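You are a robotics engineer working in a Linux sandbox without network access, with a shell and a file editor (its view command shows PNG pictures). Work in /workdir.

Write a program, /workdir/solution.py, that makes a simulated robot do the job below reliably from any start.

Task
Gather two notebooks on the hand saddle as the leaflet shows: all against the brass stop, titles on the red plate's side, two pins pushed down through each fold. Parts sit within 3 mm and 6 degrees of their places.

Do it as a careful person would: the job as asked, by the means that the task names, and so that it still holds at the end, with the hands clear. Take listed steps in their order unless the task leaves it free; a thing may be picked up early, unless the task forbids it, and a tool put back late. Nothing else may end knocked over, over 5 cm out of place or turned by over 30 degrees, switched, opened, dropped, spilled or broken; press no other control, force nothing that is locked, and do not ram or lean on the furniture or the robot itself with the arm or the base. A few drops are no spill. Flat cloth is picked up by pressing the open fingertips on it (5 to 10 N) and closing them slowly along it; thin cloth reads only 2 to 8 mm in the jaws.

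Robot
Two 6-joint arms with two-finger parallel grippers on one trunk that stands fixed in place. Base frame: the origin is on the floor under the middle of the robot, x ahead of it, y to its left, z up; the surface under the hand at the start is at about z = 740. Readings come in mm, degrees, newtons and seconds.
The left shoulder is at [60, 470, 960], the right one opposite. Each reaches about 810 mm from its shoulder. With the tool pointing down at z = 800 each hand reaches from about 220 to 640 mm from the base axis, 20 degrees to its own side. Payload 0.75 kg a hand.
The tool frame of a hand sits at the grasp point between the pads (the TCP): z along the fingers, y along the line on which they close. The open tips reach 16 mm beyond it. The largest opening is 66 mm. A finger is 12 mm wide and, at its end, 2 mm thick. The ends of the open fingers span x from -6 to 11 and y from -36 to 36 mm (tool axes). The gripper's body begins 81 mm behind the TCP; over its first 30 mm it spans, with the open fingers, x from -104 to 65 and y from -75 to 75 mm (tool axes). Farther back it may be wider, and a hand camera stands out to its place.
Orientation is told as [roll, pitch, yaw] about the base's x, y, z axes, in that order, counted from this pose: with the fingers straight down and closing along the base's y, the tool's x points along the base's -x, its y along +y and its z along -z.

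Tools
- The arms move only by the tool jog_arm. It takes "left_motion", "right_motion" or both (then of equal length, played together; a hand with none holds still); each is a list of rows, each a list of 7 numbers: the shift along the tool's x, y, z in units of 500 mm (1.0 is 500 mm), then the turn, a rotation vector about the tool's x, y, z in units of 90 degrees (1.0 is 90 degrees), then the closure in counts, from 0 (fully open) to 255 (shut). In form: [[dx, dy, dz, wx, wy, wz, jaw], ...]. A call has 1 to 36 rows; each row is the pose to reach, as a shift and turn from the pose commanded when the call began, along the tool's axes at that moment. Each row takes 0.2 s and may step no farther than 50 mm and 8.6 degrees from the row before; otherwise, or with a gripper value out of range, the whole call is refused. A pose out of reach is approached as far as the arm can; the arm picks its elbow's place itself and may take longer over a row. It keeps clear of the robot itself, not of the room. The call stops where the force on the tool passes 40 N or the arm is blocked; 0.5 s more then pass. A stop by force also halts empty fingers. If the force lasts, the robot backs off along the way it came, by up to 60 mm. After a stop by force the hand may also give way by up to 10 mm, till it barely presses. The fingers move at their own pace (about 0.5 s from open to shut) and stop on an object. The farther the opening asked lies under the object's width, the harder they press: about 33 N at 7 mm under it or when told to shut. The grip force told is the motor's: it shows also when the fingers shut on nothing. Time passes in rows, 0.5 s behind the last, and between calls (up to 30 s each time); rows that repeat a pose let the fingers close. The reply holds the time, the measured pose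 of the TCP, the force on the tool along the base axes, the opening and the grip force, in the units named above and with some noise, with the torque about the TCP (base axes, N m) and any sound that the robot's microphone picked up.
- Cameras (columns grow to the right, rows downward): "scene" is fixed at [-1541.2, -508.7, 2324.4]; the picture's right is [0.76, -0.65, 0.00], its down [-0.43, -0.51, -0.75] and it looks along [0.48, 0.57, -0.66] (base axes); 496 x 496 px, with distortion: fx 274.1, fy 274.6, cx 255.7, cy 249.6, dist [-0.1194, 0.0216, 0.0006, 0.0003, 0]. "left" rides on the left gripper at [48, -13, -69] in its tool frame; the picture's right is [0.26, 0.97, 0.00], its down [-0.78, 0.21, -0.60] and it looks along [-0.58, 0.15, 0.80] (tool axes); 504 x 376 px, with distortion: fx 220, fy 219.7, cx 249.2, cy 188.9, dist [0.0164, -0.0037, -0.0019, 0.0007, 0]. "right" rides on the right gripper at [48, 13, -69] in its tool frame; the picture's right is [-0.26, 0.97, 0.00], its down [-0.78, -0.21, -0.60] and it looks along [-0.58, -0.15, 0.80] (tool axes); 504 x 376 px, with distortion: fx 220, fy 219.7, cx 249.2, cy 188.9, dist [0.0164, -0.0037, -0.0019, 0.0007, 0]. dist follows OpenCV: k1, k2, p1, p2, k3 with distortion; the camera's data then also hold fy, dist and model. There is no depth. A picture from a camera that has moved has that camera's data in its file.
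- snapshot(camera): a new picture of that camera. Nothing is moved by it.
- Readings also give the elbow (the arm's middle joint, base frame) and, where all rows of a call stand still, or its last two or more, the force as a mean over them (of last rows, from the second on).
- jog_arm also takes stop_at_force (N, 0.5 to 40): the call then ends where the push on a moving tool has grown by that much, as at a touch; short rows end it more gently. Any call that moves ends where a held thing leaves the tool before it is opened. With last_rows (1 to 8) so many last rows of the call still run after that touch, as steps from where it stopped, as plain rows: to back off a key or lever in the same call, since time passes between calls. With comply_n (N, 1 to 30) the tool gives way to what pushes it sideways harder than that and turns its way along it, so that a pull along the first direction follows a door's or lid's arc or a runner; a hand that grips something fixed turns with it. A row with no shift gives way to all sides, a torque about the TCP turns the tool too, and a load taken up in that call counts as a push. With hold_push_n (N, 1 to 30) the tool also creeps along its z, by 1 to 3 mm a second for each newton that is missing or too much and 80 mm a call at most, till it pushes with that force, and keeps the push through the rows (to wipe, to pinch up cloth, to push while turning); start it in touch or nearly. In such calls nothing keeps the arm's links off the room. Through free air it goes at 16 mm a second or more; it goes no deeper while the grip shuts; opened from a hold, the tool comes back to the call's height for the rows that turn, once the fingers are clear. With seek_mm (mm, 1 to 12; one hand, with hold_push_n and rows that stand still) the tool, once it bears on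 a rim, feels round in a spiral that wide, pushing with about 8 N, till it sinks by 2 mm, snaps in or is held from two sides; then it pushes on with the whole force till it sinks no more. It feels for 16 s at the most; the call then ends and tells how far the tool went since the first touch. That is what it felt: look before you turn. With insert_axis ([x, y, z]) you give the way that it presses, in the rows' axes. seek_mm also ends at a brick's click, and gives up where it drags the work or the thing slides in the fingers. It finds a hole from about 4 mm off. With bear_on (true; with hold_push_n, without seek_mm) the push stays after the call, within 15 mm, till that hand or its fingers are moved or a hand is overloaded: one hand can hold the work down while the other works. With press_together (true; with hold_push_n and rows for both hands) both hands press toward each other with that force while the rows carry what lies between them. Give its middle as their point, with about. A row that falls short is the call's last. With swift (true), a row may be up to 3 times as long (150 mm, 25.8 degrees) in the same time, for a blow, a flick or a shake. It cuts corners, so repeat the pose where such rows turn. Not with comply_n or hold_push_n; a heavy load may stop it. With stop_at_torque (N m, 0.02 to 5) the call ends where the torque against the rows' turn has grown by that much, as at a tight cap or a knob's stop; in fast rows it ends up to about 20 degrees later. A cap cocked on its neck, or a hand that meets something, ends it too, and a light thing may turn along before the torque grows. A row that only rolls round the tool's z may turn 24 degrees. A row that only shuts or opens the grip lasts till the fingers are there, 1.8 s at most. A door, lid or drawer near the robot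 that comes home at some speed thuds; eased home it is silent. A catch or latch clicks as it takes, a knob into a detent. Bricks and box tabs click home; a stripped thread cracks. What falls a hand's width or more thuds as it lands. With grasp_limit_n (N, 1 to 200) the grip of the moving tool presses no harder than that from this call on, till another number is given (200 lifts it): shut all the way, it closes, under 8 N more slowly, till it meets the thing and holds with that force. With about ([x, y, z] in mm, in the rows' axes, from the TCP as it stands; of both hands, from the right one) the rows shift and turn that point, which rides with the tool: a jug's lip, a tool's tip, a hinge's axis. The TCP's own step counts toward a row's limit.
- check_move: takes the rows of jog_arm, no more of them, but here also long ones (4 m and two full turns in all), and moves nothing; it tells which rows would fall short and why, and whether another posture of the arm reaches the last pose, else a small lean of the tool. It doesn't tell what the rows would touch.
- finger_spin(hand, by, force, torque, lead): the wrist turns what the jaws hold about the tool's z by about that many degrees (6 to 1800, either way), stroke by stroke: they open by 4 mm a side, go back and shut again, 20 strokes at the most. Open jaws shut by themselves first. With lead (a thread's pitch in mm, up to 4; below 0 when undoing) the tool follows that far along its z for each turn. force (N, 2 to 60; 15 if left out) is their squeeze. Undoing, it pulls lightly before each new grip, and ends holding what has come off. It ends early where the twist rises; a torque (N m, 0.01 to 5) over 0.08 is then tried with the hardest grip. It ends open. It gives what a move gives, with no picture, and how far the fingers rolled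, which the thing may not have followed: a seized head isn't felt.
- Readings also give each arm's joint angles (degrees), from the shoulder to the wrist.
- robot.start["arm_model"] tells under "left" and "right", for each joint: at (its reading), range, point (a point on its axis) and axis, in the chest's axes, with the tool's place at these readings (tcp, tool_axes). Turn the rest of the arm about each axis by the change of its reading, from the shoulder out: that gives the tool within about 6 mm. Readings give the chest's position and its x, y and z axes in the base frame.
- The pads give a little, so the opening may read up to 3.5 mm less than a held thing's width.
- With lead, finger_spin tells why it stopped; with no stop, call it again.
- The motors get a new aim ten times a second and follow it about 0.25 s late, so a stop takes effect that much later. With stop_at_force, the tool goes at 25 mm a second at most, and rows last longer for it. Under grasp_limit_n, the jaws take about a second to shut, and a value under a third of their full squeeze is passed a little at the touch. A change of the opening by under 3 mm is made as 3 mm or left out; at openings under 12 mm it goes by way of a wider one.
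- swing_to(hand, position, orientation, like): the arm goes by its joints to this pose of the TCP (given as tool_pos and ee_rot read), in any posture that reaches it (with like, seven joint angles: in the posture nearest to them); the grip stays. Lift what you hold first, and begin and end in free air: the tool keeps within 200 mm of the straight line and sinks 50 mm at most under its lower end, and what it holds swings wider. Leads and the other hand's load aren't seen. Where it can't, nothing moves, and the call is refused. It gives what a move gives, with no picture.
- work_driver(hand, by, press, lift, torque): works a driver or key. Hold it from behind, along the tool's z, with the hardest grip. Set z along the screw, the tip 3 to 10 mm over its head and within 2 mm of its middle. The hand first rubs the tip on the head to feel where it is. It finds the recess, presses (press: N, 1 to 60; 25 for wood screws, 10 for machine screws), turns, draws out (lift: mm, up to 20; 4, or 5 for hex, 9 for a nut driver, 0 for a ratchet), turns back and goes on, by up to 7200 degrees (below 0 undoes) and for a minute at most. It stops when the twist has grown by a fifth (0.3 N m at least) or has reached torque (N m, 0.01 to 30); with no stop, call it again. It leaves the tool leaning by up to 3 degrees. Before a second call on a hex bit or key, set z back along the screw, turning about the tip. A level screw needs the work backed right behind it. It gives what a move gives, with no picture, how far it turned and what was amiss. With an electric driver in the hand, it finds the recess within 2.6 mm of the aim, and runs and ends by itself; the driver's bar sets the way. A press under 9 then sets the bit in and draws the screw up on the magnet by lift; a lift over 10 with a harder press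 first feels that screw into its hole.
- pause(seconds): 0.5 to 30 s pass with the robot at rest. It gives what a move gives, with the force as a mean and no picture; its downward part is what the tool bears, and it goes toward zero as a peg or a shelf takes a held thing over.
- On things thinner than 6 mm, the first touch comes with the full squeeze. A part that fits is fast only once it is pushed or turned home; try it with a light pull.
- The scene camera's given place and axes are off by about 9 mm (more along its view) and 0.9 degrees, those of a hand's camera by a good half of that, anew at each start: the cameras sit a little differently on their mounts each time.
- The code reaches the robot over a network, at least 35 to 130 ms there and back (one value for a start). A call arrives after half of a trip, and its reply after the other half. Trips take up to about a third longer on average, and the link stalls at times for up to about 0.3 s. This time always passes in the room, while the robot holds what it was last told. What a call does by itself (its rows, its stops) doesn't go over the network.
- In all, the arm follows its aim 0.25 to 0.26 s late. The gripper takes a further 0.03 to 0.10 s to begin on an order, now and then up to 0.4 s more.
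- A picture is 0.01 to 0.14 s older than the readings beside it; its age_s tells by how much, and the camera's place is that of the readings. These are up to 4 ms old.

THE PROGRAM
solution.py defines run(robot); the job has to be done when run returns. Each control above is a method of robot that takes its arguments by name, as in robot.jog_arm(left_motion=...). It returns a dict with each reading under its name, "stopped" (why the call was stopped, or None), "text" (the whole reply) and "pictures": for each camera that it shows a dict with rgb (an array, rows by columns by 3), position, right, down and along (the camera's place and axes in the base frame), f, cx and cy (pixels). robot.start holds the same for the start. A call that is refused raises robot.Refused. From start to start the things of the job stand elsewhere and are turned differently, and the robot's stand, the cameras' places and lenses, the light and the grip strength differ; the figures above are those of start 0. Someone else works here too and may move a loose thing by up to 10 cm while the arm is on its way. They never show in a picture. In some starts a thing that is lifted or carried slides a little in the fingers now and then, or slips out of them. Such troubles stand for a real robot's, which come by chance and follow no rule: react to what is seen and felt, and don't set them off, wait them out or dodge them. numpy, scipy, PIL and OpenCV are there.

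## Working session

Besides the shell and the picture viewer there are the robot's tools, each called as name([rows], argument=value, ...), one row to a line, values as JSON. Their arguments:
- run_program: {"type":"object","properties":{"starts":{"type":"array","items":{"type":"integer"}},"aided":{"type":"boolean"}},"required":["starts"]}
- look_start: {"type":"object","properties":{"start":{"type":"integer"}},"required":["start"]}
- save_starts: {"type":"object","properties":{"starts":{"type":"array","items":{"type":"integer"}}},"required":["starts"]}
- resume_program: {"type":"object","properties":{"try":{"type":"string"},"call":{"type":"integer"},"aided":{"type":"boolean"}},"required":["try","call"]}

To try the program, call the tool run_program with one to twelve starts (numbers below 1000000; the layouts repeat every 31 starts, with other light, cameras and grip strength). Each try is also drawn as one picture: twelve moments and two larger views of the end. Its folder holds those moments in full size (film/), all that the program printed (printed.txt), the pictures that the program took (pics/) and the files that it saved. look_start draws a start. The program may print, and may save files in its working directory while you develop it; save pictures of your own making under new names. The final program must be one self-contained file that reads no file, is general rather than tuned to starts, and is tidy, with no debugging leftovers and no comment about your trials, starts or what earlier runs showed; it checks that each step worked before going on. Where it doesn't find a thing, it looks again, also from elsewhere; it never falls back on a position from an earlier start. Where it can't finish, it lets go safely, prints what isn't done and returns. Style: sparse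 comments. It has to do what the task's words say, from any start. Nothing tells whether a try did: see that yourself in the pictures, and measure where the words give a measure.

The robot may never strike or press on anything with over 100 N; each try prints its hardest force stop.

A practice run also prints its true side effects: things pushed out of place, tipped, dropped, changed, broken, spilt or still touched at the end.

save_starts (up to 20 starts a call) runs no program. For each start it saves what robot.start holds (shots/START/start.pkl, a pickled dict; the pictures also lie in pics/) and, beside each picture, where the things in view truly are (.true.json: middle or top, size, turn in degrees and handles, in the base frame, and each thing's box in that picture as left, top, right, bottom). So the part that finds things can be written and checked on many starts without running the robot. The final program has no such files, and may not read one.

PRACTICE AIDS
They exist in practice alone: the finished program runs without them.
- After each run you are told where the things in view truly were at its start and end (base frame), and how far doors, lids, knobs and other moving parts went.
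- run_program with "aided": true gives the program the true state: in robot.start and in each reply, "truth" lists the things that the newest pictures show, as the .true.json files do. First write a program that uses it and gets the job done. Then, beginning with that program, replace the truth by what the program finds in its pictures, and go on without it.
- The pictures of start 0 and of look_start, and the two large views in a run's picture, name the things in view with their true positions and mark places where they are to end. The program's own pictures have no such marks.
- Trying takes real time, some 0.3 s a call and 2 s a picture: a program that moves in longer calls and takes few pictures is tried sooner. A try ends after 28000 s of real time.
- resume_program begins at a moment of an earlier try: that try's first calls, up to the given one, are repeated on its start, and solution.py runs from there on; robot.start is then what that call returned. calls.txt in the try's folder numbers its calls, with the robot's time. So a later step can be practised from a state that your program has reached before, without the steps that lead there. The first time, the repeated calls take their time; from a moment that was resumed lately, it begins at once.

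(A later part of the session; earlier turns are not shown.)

```bash
cd /workdir; ls; wc -l src/*.py; cat src/c_motion.py
```

```text
dev
pics
runs
shots
solution.py
src
src_v10
src_v11
src_v3
src_v4
src_v5
src_v6
src_v7
src_v8
src_v9
start0
stats.py
   297 src/a_geom.py
   706 src/b_vision.py
   329 src/c_motion.py
   260 src/d_plan.py
   699 src/e_job.py
  2291 total

# ---------------------------------------------------------------- moving

def box_points(corners):
    low, high = corners.min(0), corners.max(0)
    points = grid(*[np.linspace(a, b, int(np.ceil((b - a) / 24)) + 1) for a, b in zip(low, high)])
    return points[((points == low) | (points == high)).any(1)]


BODY = np.concatenate([box_points(box) for box in BODY_BOXES])
HAND_HULLS = [hull(box) for box in BODY_BOXES] + [hull(np.concatenate(finger_hulls(36)))]
FOREARM_HULL = hull(grid((-45, 45), (-45, 45), (-40, FOREARM)))
ASTRAY = np.array([9, 9, 9, 35, 35, 35])
PIN_AXIS = grid([0], [0], np.linspace(-PIN_LENGTH, 0, 5))
FOLD_RIM = np.concatenate([leaf_points(np.linspace(-70, 70, 8), (0, 43, 86)), leaf_points((-70, 70), (21, 65))])


def finger_points(opening, count=9):
    pieces = finger_hulls(opening)
    blades = [piece[:4] + t * (piece[4:] - piece[:4]) for piece in pieces[::2] for t in np.linspace(0, 1, count)]
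    return np.concatenate(blades + pieces[1::2])


def arm_points(hand, tool):
    """Points along the forearm's underside."""
    _, elbow, wrist, _ = links(hand, joints(hand, tool))
    return np.linspace(elbow[:3, 3], wrist[:3, 3], 8) - (0, 0, 40)


def arm_solids(hand, tool):
    return [(tool, h) for h in HAND_HULLS] + [(links(hand, joints(hand, tool))[1], FOREARM_HULL)]


class Obstacles:
    def __init__(self, solids):
        planes = [np.c_[h[:, :3] @ m[:3, :3].T, h[:, 3] - h[:, :3] @ m[:3, :3].T @ m[:3, 3]] for m, h in solids]
        self.starts = np.cumsum([0] + [len(p) for p in planes[:-1]])
        self.planes = np.concatenate(planes)

    def each(self, points):
        return np.maximum.reduceat(points @ self.planes[:, :3].T + self.planes[:, 3], self.starts, 1)

    def distance(self, points):
        """Least distance to any of the solids; those far from the points' middle are passed over."""
        middle = points.mean(0)
        rough = self.each(middle[None])[0]
        near = np.flatnonzero(rough < rough.min() + np.linalg.norm(points - middle, axis=1).max())
        ends = np.r_[self.starts[1:], len(self.planes)]
        return min((self.planes[a:b, :3] @ points.T + self.planes[a:b, 3:]).max(0).min()
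                   for a, b in zip(self.starts[near], ends[near]))


def drawn_in(hand, path):
    """The poses, shifted toward the shoulder as far as the arm's reach and its wrist demand."""
    path = np.array(path)
    for _ in range(60):
        far = (stretch(hand, path) > REACH + 2.5) | (joints(hand, path)[:, 4] > JOINT_HIGH[4] - 3)
        far[[0, -1]] = False
        if not far.any():
            break
        path[far, :3, 3] -= 3 * unit(wrist_offset(hand, path[far]) * (1, 1, 0))
    return path


def arc(hand, start, goal, bulge, long_way):
    """Poses on a bowed arc about the shoulder, with the tool turning about the vertical."""
    centre = shoulder(hand) * (1, 1, 0)
    a, b = (np.array([np.hypot(*p[:2]), np.arctan2(p[1], p[0]), p[2]]) for p in (start[:3, 3] - centre, goal[:3, 3] - centre))
    change = goal[:3, :3] @ start[:3, :3].T
    yaw = np.degrees(np.arctan2(change[1, 0] - change[0, 1], change[0, 0] + change[1, 1]))
    yaw -= np.copysign(360, yaw) * long_way
    rest = Rotation.from_matrix(turn(2, -yaw)[:3, :3] @ change).as_rotvec()
    length = np.linalg.norm(goal[:3, 3] - start[:3, 3]) + 2 * abs(bulge)
    t = np.linspace(0, 1, int(max(length / 15, abs(yaw) / 5, np.linalg.norm(rest) * 15)) + 2)[:, None]
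    radius, angle, z = (a + t * (b - a) + np.sin(np.pi * t) * (bulge, 0, 0)).T
    path = np.tile(np.eye(4), (len(t), 1, 1))
    path[:, :3, :3] = (Rotation.from_euler("z", t * yaw, degrees=True) * Rotation.from_rotvec(t * rest)).as_matrix() @ start[:3, :3]
    path[:, :3, 3] = centre + np.c_[radius * np.cos(angle), radius * np.sin(angle), z]
    return list(path)


def by_joints(hand, start, goal):
    ends = joints(hand, drawn_in(hand, [start, start, goal, goal])[1:3])
    return [forward(hand, q) for q in np.linspace(*ends, int(np.abs(ends[1] - ends[0]).max() / 3) + 2)]


def passage(hand, start, goal, points, obstacles):
    """Poses that lead up, over and down to the goal, as low and as straight as is safe."""
    def room(m):
        return obstacles.distance(np.r_[apply(m, points), arm_points(hand, m)])

    goal = within_reach(hand, goal)
    least, lowest = np.minimum([room(start) - 2, room(goal) - 2], 8), max(min(start[2, 3], goal[2, 3]), 820)
    ways = [(rise / 40 + extra, lowest + rise, shape) for rise in np.arange(0, max(1101 - lowest, 1), 20)
            for extra, shape in ((0, (0, 0)), (1, (-50, 0)), (1.5, (45, 0)), (2, (-110, 0)), (3, (0, 1)), (4, (-70, 1)), (12, None))]
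    best = (np.inf, None)
    for cost, height, shape in sorted(ways, key=lambda way: way[0]):
        if cost >= best[0]:
            break
        ends = [raised(m, max(height - m[2, 3], 0)) for m in (start, goal)]
        over = arc(hand, *ends, *shape) if shape else by_joints(hand, *ends)
        legs = line(start, ends[0])[:-1], over, line(ends[1], goal)[1:]
        path = drawn_in(hand, sum(legs, []))
        q = joints(hand, path)
        cost += 40 * (np.abs(np.diff(q, axis=0)).max() > 25 or ((q < JOINT_LOW) | (q > JOINT_HIGH))[1:-1].any())
        wanted = np.repeat((least[0], 22, least[1]), [len(leg) for leg in legs])
        for k in np.argsort(np.arange(len(path)) % 5, kind="stable"):
            if cost < best[0]:
                cost += (max(wanted[k] - room(path[k]), 0) / 9) ** 2
        best = min(best, (cost, path), key=lambda way: way[0])
    note("passage", round(best[0], 1), best[1][:, 2, 3].max().round(), len(best[1])) if best[0] > 6 else 0
    return list(best[1])


def line(start, goal):
    step = untwist(inv(start) @ goal)
    count = int(max(np.linalg.norm(step[3:]) / 8, np.linalg.norm(step[:3]) / 3)) + 2
    return [blend(start, goal, t) for t in np.linspace(0, 1, count)]


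def raised(m, height):
    return shift(z=height) @ m


class Arm:
    """One arm. Its joints rest within a band of friction round their command, so commands lead by that much."""

    SAG = np.array([0, 0.16, 0.14, 0, 0.3, 0])
    BAND, BAND_LOAD = np.array([0.19, 0.1, 0.18, 0.18, 0.3, 0.18]), np.array([0, 0.11, 0.035, 0, 0, 0])

    def __init__(self, robot, scene, hand):
        self.robot, self.scene, self.hand = robot, scene, hand
        self.nominal_mount = inv(read_pose(robot.start, hand)) @ camera_pose(robot.start["pictures"][hand])
        self.command, self.bias, self.jaw, self.held, self.width = None, np.zeros(6), 0, None, 0.0
        self.read(robot.start)

    def read(self, reply):
        self.reply = reply
        for hand in HANDS:
            self.scene.readings[hand] = joints(hand, read_pose(reply, hand))
            self.scene.openings[hand] = reply[hand + "_opening"]
        return reply

    @property
    def q(self):
        return self.scene.readings[self.hand]

    @property
    def tool(self):
        return self.scene.tool(self.hand)

    @property
    def opening(self):
        return self.scene.openings[self.hand]

    @property
    def holds(self):
        return self.jaw == 255 and self.opening >= self.width / 2 - 0.3

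    @property
    def force(self):
        return np.array(self.reply[self.hand + "_wrist_force"])

    def friction(self, q):
        """Middle and half width of the band in which reading minus command lies."""
        load = gravity_load(self.hand, q)
        return self.SAG * load + self.bias, self.BAND + self.BAND_LOAD * np.abs(load)

    def snap(self):
        picture = self.robot.snapshot(camera=self.hand)["pictures"][self.hand]
        self.scene.readings[self.hand] = joints(self.hand, camera_pose(picture) @ inv(self.nominal_mount))
        view = View(self.hand, picture, dict(self.scene.readings), dict(self.scene.openings))
        if self.hand in self.scene.mounts:
            view.mask_fingers(self.scene.mounts[self.hand])
        return view

    def swing(self, m):
        angles = Rotation.from_matrix((m @ inv(DOWN))[:3, :3]).as_euler("xyz", degrees=True)
        q = joints(self.hand, m)
        self.read(self.robot.swing_to(hand=self.hand, position=m[:3, 3].tolist(), orientation=angles.tolist(),
                                      like=np.insert(q, 2, 0).tolist()))
        self.command = q

    def settle(self):
        """Puts the command to where the arm is, so that it is known again and presses on nothing."""
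        self.command = self.q - self.friction(self.q)[0]
        with suppress(self.robot.Refused):
            self.swing(forward(self.hand, self.command))

    def play(self, commands, **options):
        """Sends joint commands as rows; tells whether they all ran."""
        poses = [forward(self.hand, self.command)]
        for m in (forward(self.hand, q) for q in commands):
            last, step = poses[-1], untwist(inv(poses[-1]) @ m)
            count = int(max(np.linalg.norm(step[:3]) / 8, np.linalg.norm(step[3:]) / 46)) + 1
            poses += [blend(last, m, (k + 1) / count) for k in range(count)]
        for first in range(0, len(poses) - 1, 36):
            part = poses[first:first + 37]
            steps = [untwist(inv(part[0]) @ m) for m in part[1:]]
            rows = [(s[3:] / 500).tolist() + (s[:3] / 90).tolist() + [self.jaw] for s in steps]
            self.read(self.robot.jog_arm(**{self.hand + "_motion": rows}, **options))
            stopped = self.reply["stopped"] or ""
            astray = np.abs(untwist(inv(forward(self.hand, self.q)) @ part[-1]) / ASTRAY).max() > 1
            if stopped or astray:
                note("ASTRAY", self.q, commands[-1]) if not stopped else 0
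                self.width = np.inf if "left the tool" in stopped else self.width
                for thing in self.scene.things[:2] if "force" in stopped else ():
                    self.scene.loosen(thing, (0, 0, 0.7, 3, 3, 0))
                self.settle()
                return False
        self.command = commands[-1]
        return True

    def follow(self, path, speed=1.0, free=True, **options):
        """Moves through true tool poses; speed 1 is about 130 mm or 33 degrees a second."""
        track = np.array([self.q] + [self.scene.joints_for(self.hand, within_reach(self.hand, m)) for m in path[1:]])
        steps = [untwist(inv(a) @ b) for a, b in zip(path, path[1:])]
        run = np.r_[0, np.cumsum([max(np.linalg.norm(s[3:]) / 26, np.linalg.norm(s[:3]) / 6.5) + 1e-6 for s in steps])]
        count = int(run[-1] / speed) + 2
        ease = np.linspace(0, 1, count + 1)
        ease -= np.sin(2 * np.pi * ease) / (2 * np.pi) * min(0.6, 3 / count)
        track = np.array([np.interp(ease * run[-1], run, column) for column in track.T]).T
        way, mark, commands = np.zeros(6), self.q.copy(), []
        middle, band = self.friction(self.q)
        lead = np.clip((self.command - self.q + middle) / band, -1, 1) * (np.ptp(track, axis=0) > 0.06)
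        for q in track[1:]:
            moved = np.abs(q - mark) > 0.06
            way[moved] = lead[moved] = np.sign(q - mark)[moved]
            mark[moved] = q[moved]
            middle, band = self.friction(q)
            commands.append(q - middle + band * lead)
        before = self.q
        if not self.play(commands + commands[-1:], **options):
            return False
        if free and stretch(self.hand, path[-1]) < 590:
            self.bias += np.where((np.abs(self.q - before) > 1) & (way != 0), 0.25 * (self.q - track[-1]), 0)
        return True

    def go(self, goal, speed=1.0, **options):
        return self.follow(line(self.tool, goal), speed, **options)

    def shove(self, goal, point, speed):
        """Takes a point of the tool straight to its goal with the shoulder at rest, whose friction would make it dip."""
        def tool(change):
            return self.scene.tool(self.hand, self.q + np.insert(change, 1, 0))

        def error(change, target):
            m = tool(change)
            return np.r_[8 * (apply(m, point) - target), untwist(inv(self.tool) @ m)[:3], change * (1, 2, 1, 1, 1)]

        targets = np.linspace(apply(self.tool, point), apply(goal, point), 5)
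        return self.follow([tool(least_squares(error, np.zeros(5), args=(t,)).x) for t in targets], speed, False)

    def creep(self, goal, point, way):
        """Takes a point of the tool up to its goal along a way, by small steps that stay short of it."""
        for _ in range(5):
            rest = (apply(goal, point) - apply(self.tool, point)) @ way
            if not 0.3 < rest < 5:
                break
            self.trim(shift(*way * min(0.8 * rest, 1.5)) @ self.tool, point, (0.2, 0.2, 1), 1)

    def step(self, change, urge):
        """Turns the joints by small angles and leaves the command in the middle of their friction."""
        target = self.q + change
        middle, band = self.friction(target)
        done = self.play([target - middle + (band + urge) * np.sign(change)] * 3 + [target - middle])
        self.bias += done * ((np.arange(6) != 1) | (change != 0)) * 0.2 * np.clip(self.q - target, -0.4, 0.4)
        return done

    def trim(self, goal, point=TIP, tolerance=(1.0, 1.0, 2.5), tries=4, axes=np.eye(3)):
        """Small joint steps that bring a point of the tool to its goal, within a tolerance along each of the axes."""
        scale = np.r_[1.6 / np.array(tolerance), np.full(3, 0.6), 0.4]

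        def error(q):
            m = self.scene.tool(self.hand, q)
            return scale * np.r_[axes @ (apply(m, point) - apply(goal, point)),
                                 Rotation.from_matrix(m[:3, :3] @ goal[:3, :3].T).as_rotvec(degrees=True),
                                 max(stretch(self.hand, forward(self.hand, q)) - STEADY_REACH - 2, 0)]

        urge = np.zeros(6)
        for _ in range(tries):
            before, wanted = self.q, -error(self.q)
            miss = wanted[:3] / scale[:3]
            if np.linalg.norm(miss[:2] / tolerance[:2]) < 1 and abs(miss[2]) < tolerance[2]:
                break
            jac = np.array([error(self.q + d * 0.01) + wanted for d in np.eye(6)]).T * 100
            used = np.array([1, abs(miss[2]) > max(3.3, tolerance[2]), 1, 1, 1, 1], float)
            for _ in range(2):
                change = used * np.linalg.solve((jac * used).T @ (jac * used) + np.eye(6), (jac * used).T @ wanted)
                used *= np.abs(change) > 0.04
            if not self.step(change * used, urge):
                break
            stuck = (self.q - before)[1] * np.sign(change[1]) < 0.4 * abs(change[1])
            urge[1] = (urge[1] + 0.15) * (stuck and used[1])

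    def sink_axes(self, place):
        """Rows of axes at a place; turning the shoulder alone moves a point there along the third."""
        out = unit(place - shoulder(self.hand))
        across = unit(np.cross((0, 0, 1), out))
        return np.array([out, across, np.cross(out, across)])

    def sink(self, depth):
        """Lowers the tool by the shoulder alone, the steadiest way to go straight down at the shoulder's height."""
        lever = np.linalg.norm((self.tool[:3, 3] - shoulder(self.hand))[:2])
        middle, band = self.friction(self.q)
        command = self.q - middle
        command[1] += band[1] + np.degrees(depth / lever)
        return self.play([command] * 2)

    def open_to(self, opening):
        """Sets the opening for the next move."""
        self.jaw = int(round(255 * (1 - opening / OPEN)))

    def grip(self, opening, force=None):
        self.open_to(opening)
        self.play([self.command] * (7 if force else 3), **({"grasp_limit_n": force} if force else {}))

    def points(self):
        """The hand and what it holds, in the tool's frame."""
        parts = [BODY, finger_points(self.opening)]
        if self.held:
            parts.append(apply(self.held.local, PIN_AXIS if self.held.kind == "pin" else FOLD_RIM))
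        return np.concatenate(parts)

    def travel(self, goal, speed=1.0):
        other = HANDS[self.hand == "left"]
        obstacles = Obstacles(self.scene.solids([self.held]) + arm_solids(other, self.scene.tool(other)))
        expect(self.follow(passage(self.hand, self.tool, goal, self.points(), obstacles), speed),
               f"the {self.hand} arm was stopped on its way")
```

```bash
cd /workdir; cat src/e_job.py | sed -n 1,360p
```

```text
# ---------------------------------------------------------------- the job

LAYERS = (("white", "white"), ("yellow", "yellow"), ("blue", "blue"), ("teal", "purple"))
STOCK = ([("board", "wood"), ("saddle", "steel")] + [("section", colour) for pair in LAYERS[:3] for colour in pair]
         + [("cover", colour) for colour in LAYERS[3]] + [("pin", "red")] * 4)
FOLD_CENTRE = STOP_HALF + FOLD_LENGTH / 2
FOLD_END = STOP_HALF + FOLD_LENGTH
OVERHANG = 154.8 - FOLD_END
HOLES = [half * (FOLD_CENTRE + out) for out in (-FOLD_HOLE, FOLD_HOLE) for half in (1, -1)]
FULL_GRIP, FOLD_GRIP, SPINE = 200, 4, 4.1
PLATE = grid((-146, -48), (-56, -40), (12.6, 14))
SURE, LIKELY = 1.15, 0.9

# Doubts about a pose: three turns, then three shifts.
LOOSE = {"board": (0.03, 0.03, 3, 10, 10, 0.1), "saddle": (0.05, 0.05, 2, 4, 4, 0.1), "pin": (2, 2, 0, 3, 3, 1),
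         "section": (3, 2, 2, 3, 3, 2), "cover": (3, 2, 2, 3, 3, 2)}
ASTRIDE, JOLT = (0.2, 0.1, 0.1, 2.5, 0.15, 0.1), (0.1, 0.1, 0.4, 1.2, 1.2, 0.3)
FOLD_SLIDE, PIN_SLIDE = (1.2, 1.2, 0.3, 1, 0.1, 0.4), (0.7, 0.7, 0, 0.2, 0.2, 0.3)


def outlooks(hand, variant):
    g, (dx, dy, yaw) = SIDE[hand], ((0, 0, 0), (-30, -45, -35), (15, 40, 30))[variant % 3]
    return [within_reach(hand, pointing((x + dx, (y + dy) * g, z), (turned + yaw) * g, lean), 585)
            for x, y, z, turned, lean in ((330, 300, 1090, 5, -10), (480, 330, 1080, 5, -15),
                                          (400, 330, 1080, -70, -10), (370, 90, 1050, -10, 0))]


def parking(hand):
    return pointing((300, 430 * SIDE[hand], 1080), -72 * SIDE[hand], -10)


class Job:
    def __init__(self, robot):
        self.robot, self.scene = robot, Scene(STOCK)
        self.arms = {hand: Arm(robot, self.scene, hand) for hand in HANDS}
        self.board, self.saddle, *self.parts = self.scene.things
        self.stacks, self.pins, self.holes = {-1: [], 1: []}, [], list(HOLES)
        self.rounds, self.levels, self.plan, self.pin_lean = 0, dict.fromkeys(HANDS, 0.0), NO_PLAN, None
        self.mishaps = []

    @property
    def begun(self):
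        return self.plan is not NO_PLAN

    @property
    def done(self):
        return self.stacks[-1] + self.stacks[1] + self.pins

    def loose(self, colour=None):
        busy = self.done + [arm.held for arm in self.arms.values()]
        return [t for t in self.parts if t not in busy and colour in (None, t.colour)]

    def on_saddle(self, thing):
        return inv(self.scene.frame(self.saddle)) @ self.scene.frame(thing)

    def other(self, arm):
        return self.arms[HANDS[arm.hand == "left"]]

    def look(self, arm, thing=None, spread=None, others=()):
        expect(arm.holds or not arm.held, f"the {arm.held} slipped out")
        view = arm.snap()
        self.scene.observe(view, [thing])
        note(*odd(self, thing))
        if thing:
            self.scene.track(view, thing, spread, others)
        return view

    def confirm(self, thing, least, trouble):
        """Checks the fit of a thing; less is asked each time that a new search has led back to the same doubt."""
        expect(thing.support > least - 0.08 * self.mishaps.count(trouble), trouble)

    def park(self, arm):
        if np.linalg.norm(arm.tool[:3, 3] - parking(arm.hand)[:3, 3]) > 60:
            arm.travel(parking(arm.hand), 1.2)

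    def take_over(self, hand):
        self.park(self.other(self.arms[hand]))
        return self.arms[hand]

    # ------------------------------------------------------------ finding

    def look_round(self):
        scene, views = self.scene, []
        for arm in (arm for arm in self.arms.values() if not arm.held):
            own = []
            if arm.opening < OPEN - 2:
                arm.grip(OPEN)
            for m in outlooks(arm.hand, self.rounds):
                arm.swing(m)
                own.append(arm.snap())
            arm.swing(parking(arm.hand))
            if arm.hand not in scene.mounts:
                scene.mounts[arm.hand] = fit_mount(own, arm.nominal_mount)
                for view in own:
                    view.mask_fingers(scene.mounts[arm.hand])
            views += own
        self.rounds += 1
        return views

    def assign(self, things, found):
        """Gives the best of the found poses to the things that were nearest to them."""
        found = [item for item in distinct(found, 18 if things[0].kind == "pin" else 38) if item[0] > LIKELY][:len(things)]
        ways = np.array([np.linalg.norm(t.local[:3, 3] - m[:3, 3]) ** 0.5 for t in things for _, m in found])
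        for thing in things:
            thing.score = 0.0
        for i, j in zip(*linear_sum_assignment(ways.reshape(len(things), -1))):
            thing, (things[i].score, m) = things[i], found[j]
            agreement = m[:3, 0] @ thing.local[:3, 0]
            thing.facing *= abs(agreement) > 0.7
            self.scene.put(thing, m @ turn(2, 180 * (agreement < 0)), LOOSE[thing.kind])

    def locate(self, views):
        """Finds the saddle and all loose things anew."""
        scene, doubt = self.scene, self.scene.cov.copy()
        for view in views:
            scene.observe(view, scene.things[1:])
        for view in views:
            scene.aim(view)
        scene.cov, centre = doubt, self.board.local[:2, 3]
        tops = ("steel", *(colour for half, stack in self.stacks.items() if self.begun
                           for layer in LAYERS[max(len(stack) - 1, 0):len(stack) + 1] for colour in [layer[half > 0]]))
        found = search(views, "saddle", tops, centre, 1)
        if self.saddle.score:
            found.append(refine(views, template("saddle", tops), self.saddle.local, 4, False))
        self.assign([self.saddle], found)
        saddle, bare = scene.frame(self.saddle), [scene.masked(view, self.done) for view in views]
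        for kind, colour in dict.fromkeys((t.kind, t.colour) for t in self.loose()):
            things = self.loose(colour)
            found = search(bare, kind, colour, centre, len(things), BOARD_Z + PIN_LENGTH * (kind == "pin"))
            found += [refine(views, template(kind, colour), saddle @ place, 5, True) for place in self.next_places(colour)]
            self.assign(things, found)
        self.sort_pins(bare)
        for view in views:
            scene.observe(view, [t for t in self.parts if not t.score])
        for thing in [t for t in self.loose() if t.kind == "cover"] + ([] if self.done else [self.saddle]):
            for view in views:
                scene.aim(view)
                scene.judge_facing(view, thing)
            if thing.facing < 0:
                scene.turn_round(thing)

    def sort_pins(self, views):
        """Tells the pins that stand in their blocks from those that have strayed, and looks for these."""
        scene, pins = self.scene, self.loose("red")
        for pin in pins:
            pin.stray = pin.score < LIKELY + 0.1
            pin.block = pin.block if pin.stray else pin.local
        strays = [pin for pin in pins if pin.stray]
        if strays and self.pin_lean is not None:
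            views = [scene.masked(view, [pin for pin in pins if not pin.stray]) for view in views]
            for view in views:
                view.blank([apply(inv(view.camera) @ scene.frame(self.saddle), PLATE)], 3)
            self.assign(strays, stray_heads(views, self.board.local[:2, 3], len(strays)))

    def next_places(self, colour):
        """Where on the saddle a fold of this colour may have landed: astride, or with one end on the stop."""
        return [shift(half * x, 0, z) @ turn(1, half * pitch) for half, stack in self.stacks.items()
                if len(stack) < len(LAYERS) and LAYERS[len(stack)][half > 0] == colour
                for x, z, pitch in [(FOLD_CENTRE + gap, SEAT_HEIGHTS[len(stack)], 0) for gap in (3, 25, 50)]
                + [(50, 62 + 2 * len(stack), 16 - 1.6 * len(stack))]]

    def survey(self):
        """Looks over the board, and from further places while anything is in doubt."""
        scene, views, first = self.scene, [], not self.rounds
        wanted = [self.saddle] + ([] if any(arm.held for arm in self.arms.values()) else self.loose())
        for _ in range(3):
            views += self.look_round()
            now = dict(scene.readings)
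            if first:
                scene.reset()
                scene.put(self.board, find_board(scene, views), LOOSE["board"])
            self.locate(views)
            scene.readings.update(now)
            note("survey", [round(t.facing, 1) for t in scene.things if t.kind in ("saddle", "cover")], [round(t.score, 1) for t in scene.things[1:]])
            if all(t.score > SURE and (t.facing > 0.8 or t.kind in ("section", "pin")) for t in wanted):
                break
        if not self.saddle.score:
            raise Impasse("the saddle is not to be seen")

    def confirm_saddle(self, arm):
        """Judges by the last picture or, where that leaves a doubt, by one of the parked hand."""
        def verdict():
            samples = sum(t.samples for t in things)
            note("saddle", samples, round(sum(t.samples * t.support for t in things) / max(samples, 1), 2))
            return np.sign(sum(t.samples * (t.support - 0.5) for t in things)) * (samples >= 30)

        things = [self.saddle] + [stack[-1] for stack in self.stacks.values() if stack and stack[-1].tracked]
        first = verdict()
        if first <= 0:
            self.look(self.other(arm))
            expect((verdict() or first) >= 0, "the saddle is not where it was")

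    # ------------------------------------------------------------ folds

    def seat(self, fold, half):
        """The fold's place in the saddle's frame; a section may face either way."""
        turned = fold.kind == "section" and self.on_saddle(fold)[0, 0] < 0
        return shift(half * FOLD_CENTRE, 0, SEAT_HEIGHTS[len(self.stacks[half])]) @ turn(2, 180 * turned)

    def gap(self, fold, half):
        return half * self.on_saddle(fold)[0, 3] - FOLD_CENTRE

    def goals(self, fold, half):
        """Where to let go with a leaf grasp, whose finger needs the end to overhang, and with a spine grasp.

        For the sake of reach the fold may be rolled; a rolled leaf is let go from higher up.
        """
        def goal(gap, roll, pivot, rise, flip):
            return seat @ shift(half * gap, 0, pivot + rise) @ turn(0, roll) @ turn(2, flip) @ shift(z=-pivot)

        seat = self.scene.frame(self.saddle) @ shift(*self.seat(fold, half)[:3, 3])
        flips = (0,) if fold.kind == "cover" else (0, 180)
        return ([(extra + (roll / 10) ** 2, goal(gap, roll, 25, 7 + 1.5 * abs(roll), flip))
                 for gap, extra in ((32, 0), (48, 1.5)) for roll in range(-32, 33, 8) for flip in flips],
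                [(AIRBORNE + extra + (roll / 6) ** 2, goal(gap, roll, FOLD_HEIGHT, 0, flip))
                 for gap, extra in ((3, 0), (24, 1), (42, 2)) for roll in range(-18, 19, 6) for flip in flips])

    def sight(self, arm, fold, scale=1.0, others=(), least=0.55):
        view = self.look(arm, fold, scale * np.array(ASTRIDE if fold.parent else (1, 1, 1, 2, 2, 1)), others)
        check("pick", self, fold)
        self.confirm(fold, least, f"the {fold} is not where it was")
        if fold.kind == "cover":
            self.scene.judge_facing(view, fold)
            note("facing", round(fold.facing, 1))
            expect(fold.facing > 0, f"the {fold} faces the other way")

    def approach(self, arm, fold, plan):
        """Brings the open fingers to both sides of the ridge or of a leaf."""
        arm.open_to(plan.grasps.opening)
        arm.travel(self.scene.frame(fold) @ backed(plan, 65))
        for distance, speed in ((27, 0.4), (0, 0.3)):
            self.sight(arm, fold)
            expect(arm.go(self.scene.frame(fold) @ backed(plan, distance), speed), f"the way to the {fold} is blocked")

    def pinch(self, arm, fold, grasp):
        """Closes lightly on the very spine, as the slanted leaves squeeze out of a grip. The opening tells the depth."""
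        for attempt in range(12):
            self.sight(arm, fold, 0.5)
            spine, level = self.scene.frame(fold) @ grasp, self.levels[arm.hand]
            arm.trim(raised(spine, level), tolerance=(1.5, 1.5, 0.5))
            arm.grip(0, FOLD_GRIP)
            height = (apply(arm.tool, TIP) - apply(spine, TIP))[2]
            depth = max((arm.opening - SPINE) / (2 * SLOPE), -3)
            note("pinch", round(level, 1), f"{height:.1f}:{arm.opening}")
            if SPINE - 0.55 - 0.05 * attempt < arm.opening < SPINE + 0.5 + 0.04 * attempt:
                return
            better = 0.6 * (height + depth - level)
            self.levels[arm.hand] = np.clip(level + (better if arm.opening > SPINE else min(better, 0)), -6, 6)
            arm.grip(16)
        raise Trouble(f"the fingers find no hold on the {fold}")

    def lift_by_leaf(self, arm, fold, grasp):
        self.sight(arm, fold, least=0.4)
        arm.trim(self.scene.frame(fold) @ grasp, tolerance=(1.2, 1.2, 2.5))
        arm.grip(0, FULL_GRIP)
        note("leaf", arm.opening)
        self.take(arm, fold, arm.tool, apply(grasp, TIP), (1.5, 1, 1.5, 1, 0.5, 1))
        arm.go(raised(arm.tool, 8), 0.15)

    def lift_by_spine(self, arm, fold, grasp):
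        """Takes a fold up; its spine swivels to lie flat between the fingers."""
        for _ in range(5):
            self.pinch(arm, fold, grasp)
            closed = arm.tool
            arm.go(raised(closed, 8), 0.1)
            note("lifted", arm.opening)
            if arm.opening > SPINE - 1:
                point = (apply(grasp, TIP)[0], 0, FOLD_HEIGHT - PINCH_DEPTH)
                self.take(arm, fold, closed, point, (3, 2, 2, 1.5, 0.5, 1.5))
                swivel = Rotation.from_rotvec(0.8 * np.cross((0, 1, 0), fold.local[1, :3]) * np.sign(fold.local[1, 1]))
                fold.local = fold.local @ shift(*point) @ pose(swivel.as_matrix()) @ inv(shift(*point))
                return
            if arm.opening > 1.6:
                arm.go(closed, 0.1, free=False)
            arm.grip(16)
        raise Trouble(f"the {fold} does not stay in the fingers")

    def take(self, arm, thing, tool, point, spread):
        """Notes that the fingers, at this pose, have centred a point of the thing between them."""
        thing.origin = self.scene.frame(thing)
        local = inv(tool) @ thing.origin
        local[1, 3] -= apply(local, point)[1]
        self.scene.put(thing, local, spread, arm.hand)
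        arm.held, arm.width = thing, arm.opening

    def release(self, arm, place, parent=None):
        thing, arm.held = arm.held, None
        self.scene.put(thing, place, np.zeros(6), parent)
        arm.grip(PIN_OPENING if thing.kind == "pin" else self.plan.grasps.opening)

    def watch_fold(self, arm, fold):
        self.look(arm, fold, FOLD_SLIDE)
        check("held", self, fold)
        self.confirm(fold, 0.5, f"the {fold} has shifted in the fingers")

    def hang(self, arm, fold, half, plan):
        saddle = self.scene.frame(self.saddle)
        planned, slant = inv(saddle) @ plan.goal, (inv(saddle) @ plan.tool)[:3, :3]
        wide, top = abs(planned[0, 3]) - FOLD_CENTRE, apply(planned, (0, 0, FOLD_HEIGHT))
        hover = self.seat(fold, half)[2, 3] + HOVER - planned[2, 3]

        def tool(gap, height):
            rot = slant @ fold.local[:3, :3]
            rot = Rotation.from_rotvec(np.cross(rot[:, 0], planned[:3, 0])).as_matrix() @ rot
            ridge = pose(rot, top + (half * (gap - wide), 0, height))
            return self.scene.frame(self.saddle) @ ridge @ shift(z=-FOLD_HEIGHT) @ inv(fold.local)

        arm.travel(tool(max(wide, 22), hover))
        self.watch_fold(arm, fold)
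        self.confirm_saddle(arm)
        arm.go(tool(max(wide, 14), hover / 2), 0.5)
        self.watch_fold(arm, fold)
        steps = ((wide, 16), (wide, 1)) if wide > 10 else ((5, 22), (-1, 14), (-1.5, 1))
        for number, (gap, height) in enumerate(steps):
            if arm.holds and number:
                self.look(arm, fold, FOLD_SLIDE)
                check("held", self, fold)
            if arm.holds:
                arm.go(tool(gap, height), 0.25, free=False)
        self.release(arm, shift(half * np.clip(self.gap(fold, half), 0.5, 60)) @ self.seat(fold, half), self.saddle)
        self.leave(arm, fold, half)

    def draw_back(self, arm):
        """The way out of the last grasp on a fold."""
        out = arm.tool @ shift(z=-35 * (self.plan.grasps is LEAVES))
        return line(arm.tool, out) + line(out, raised(out, 50))[1:]

    def leave(self, arm, fold, half):
        """Rises from a fold on the saddle and looks where it has come to rest."""
        self.scene.loosen(self.saddle, (0, 0, 0.2, 1.2, 0.5, 0))
        for lower in self.stacks[half]:
            lower.tracked = False
        way = self.draw_back(arm)
        inward = pose(pos=-half * 35 * (self.plan.grasps is not LEAVES) * self.scene.frame(self.saddle)[:3, 0]) @ way[-1]
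        arm.follow(way + line(way[-1], inward)[1:], 0.5)
        self.look(arm, fold, ASTRIDE)
        check("left", self, fold)
        self.confirm(fold, 0.55, f"the {fold} did not settle on the saddle")

    def slide(self, fold, half):
        """Pushes a fold along the saddle, the fingertips passing just over its end; tells whether it is at the stop."""
        scene, seat = self.scene, self.seat(fold, half)
        plan = Planner(scene, fold).carry(scene.frame(fold), [(0, scene.frame(self.saddle) @ seat)], PUSHES, WORST)
        note("slide plan", fold, plan.hand, round(plan.cost, 1), describe(plan.grasp))
        expect(plan.hand, f"the {fold} cannot be reached")
        arm, room = self.take_over(plan.hand), seat[2, 3] + FOLD_HEIGHT - RIDGE_Z
        depth, corner = min(room / 2, 6), apply(inv(plan.grasp), (half * seat[0, 0] * FOLD_LENGTH / 2, 0, FOLD_HEIGHT))

        def tool(gap, rise=0.0):
            return scene.frame(self.saddle) @ shift(half * gap, 0, rise - depth) @ seat @ plan.grasp

        def pushed():
            """Moves the fold to where the fingertips are; tells their gap, and the fold's shift in case it has stayed."""
            before, reached = self.gap(fold, half), half * apply(inv(scene.frame(self.saddle)) @ arm.tool, corner)[0] - FOLD_END
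            scene.put(fold, shift(half * np.clip(reached, 0.3, max(before, 0.3))) @ seat, (0, 0, 0, 1.5, 0, 0), self.saddle)
            note("z1", round((apply(arm.tool, corner) - apply(tool(0), corner))[2], 1), round(reached, 1), arm.force)
            return reached, [half * seat[0, 0] * (before - self.gap(fold, half))]

        arm.open_to(0)
```

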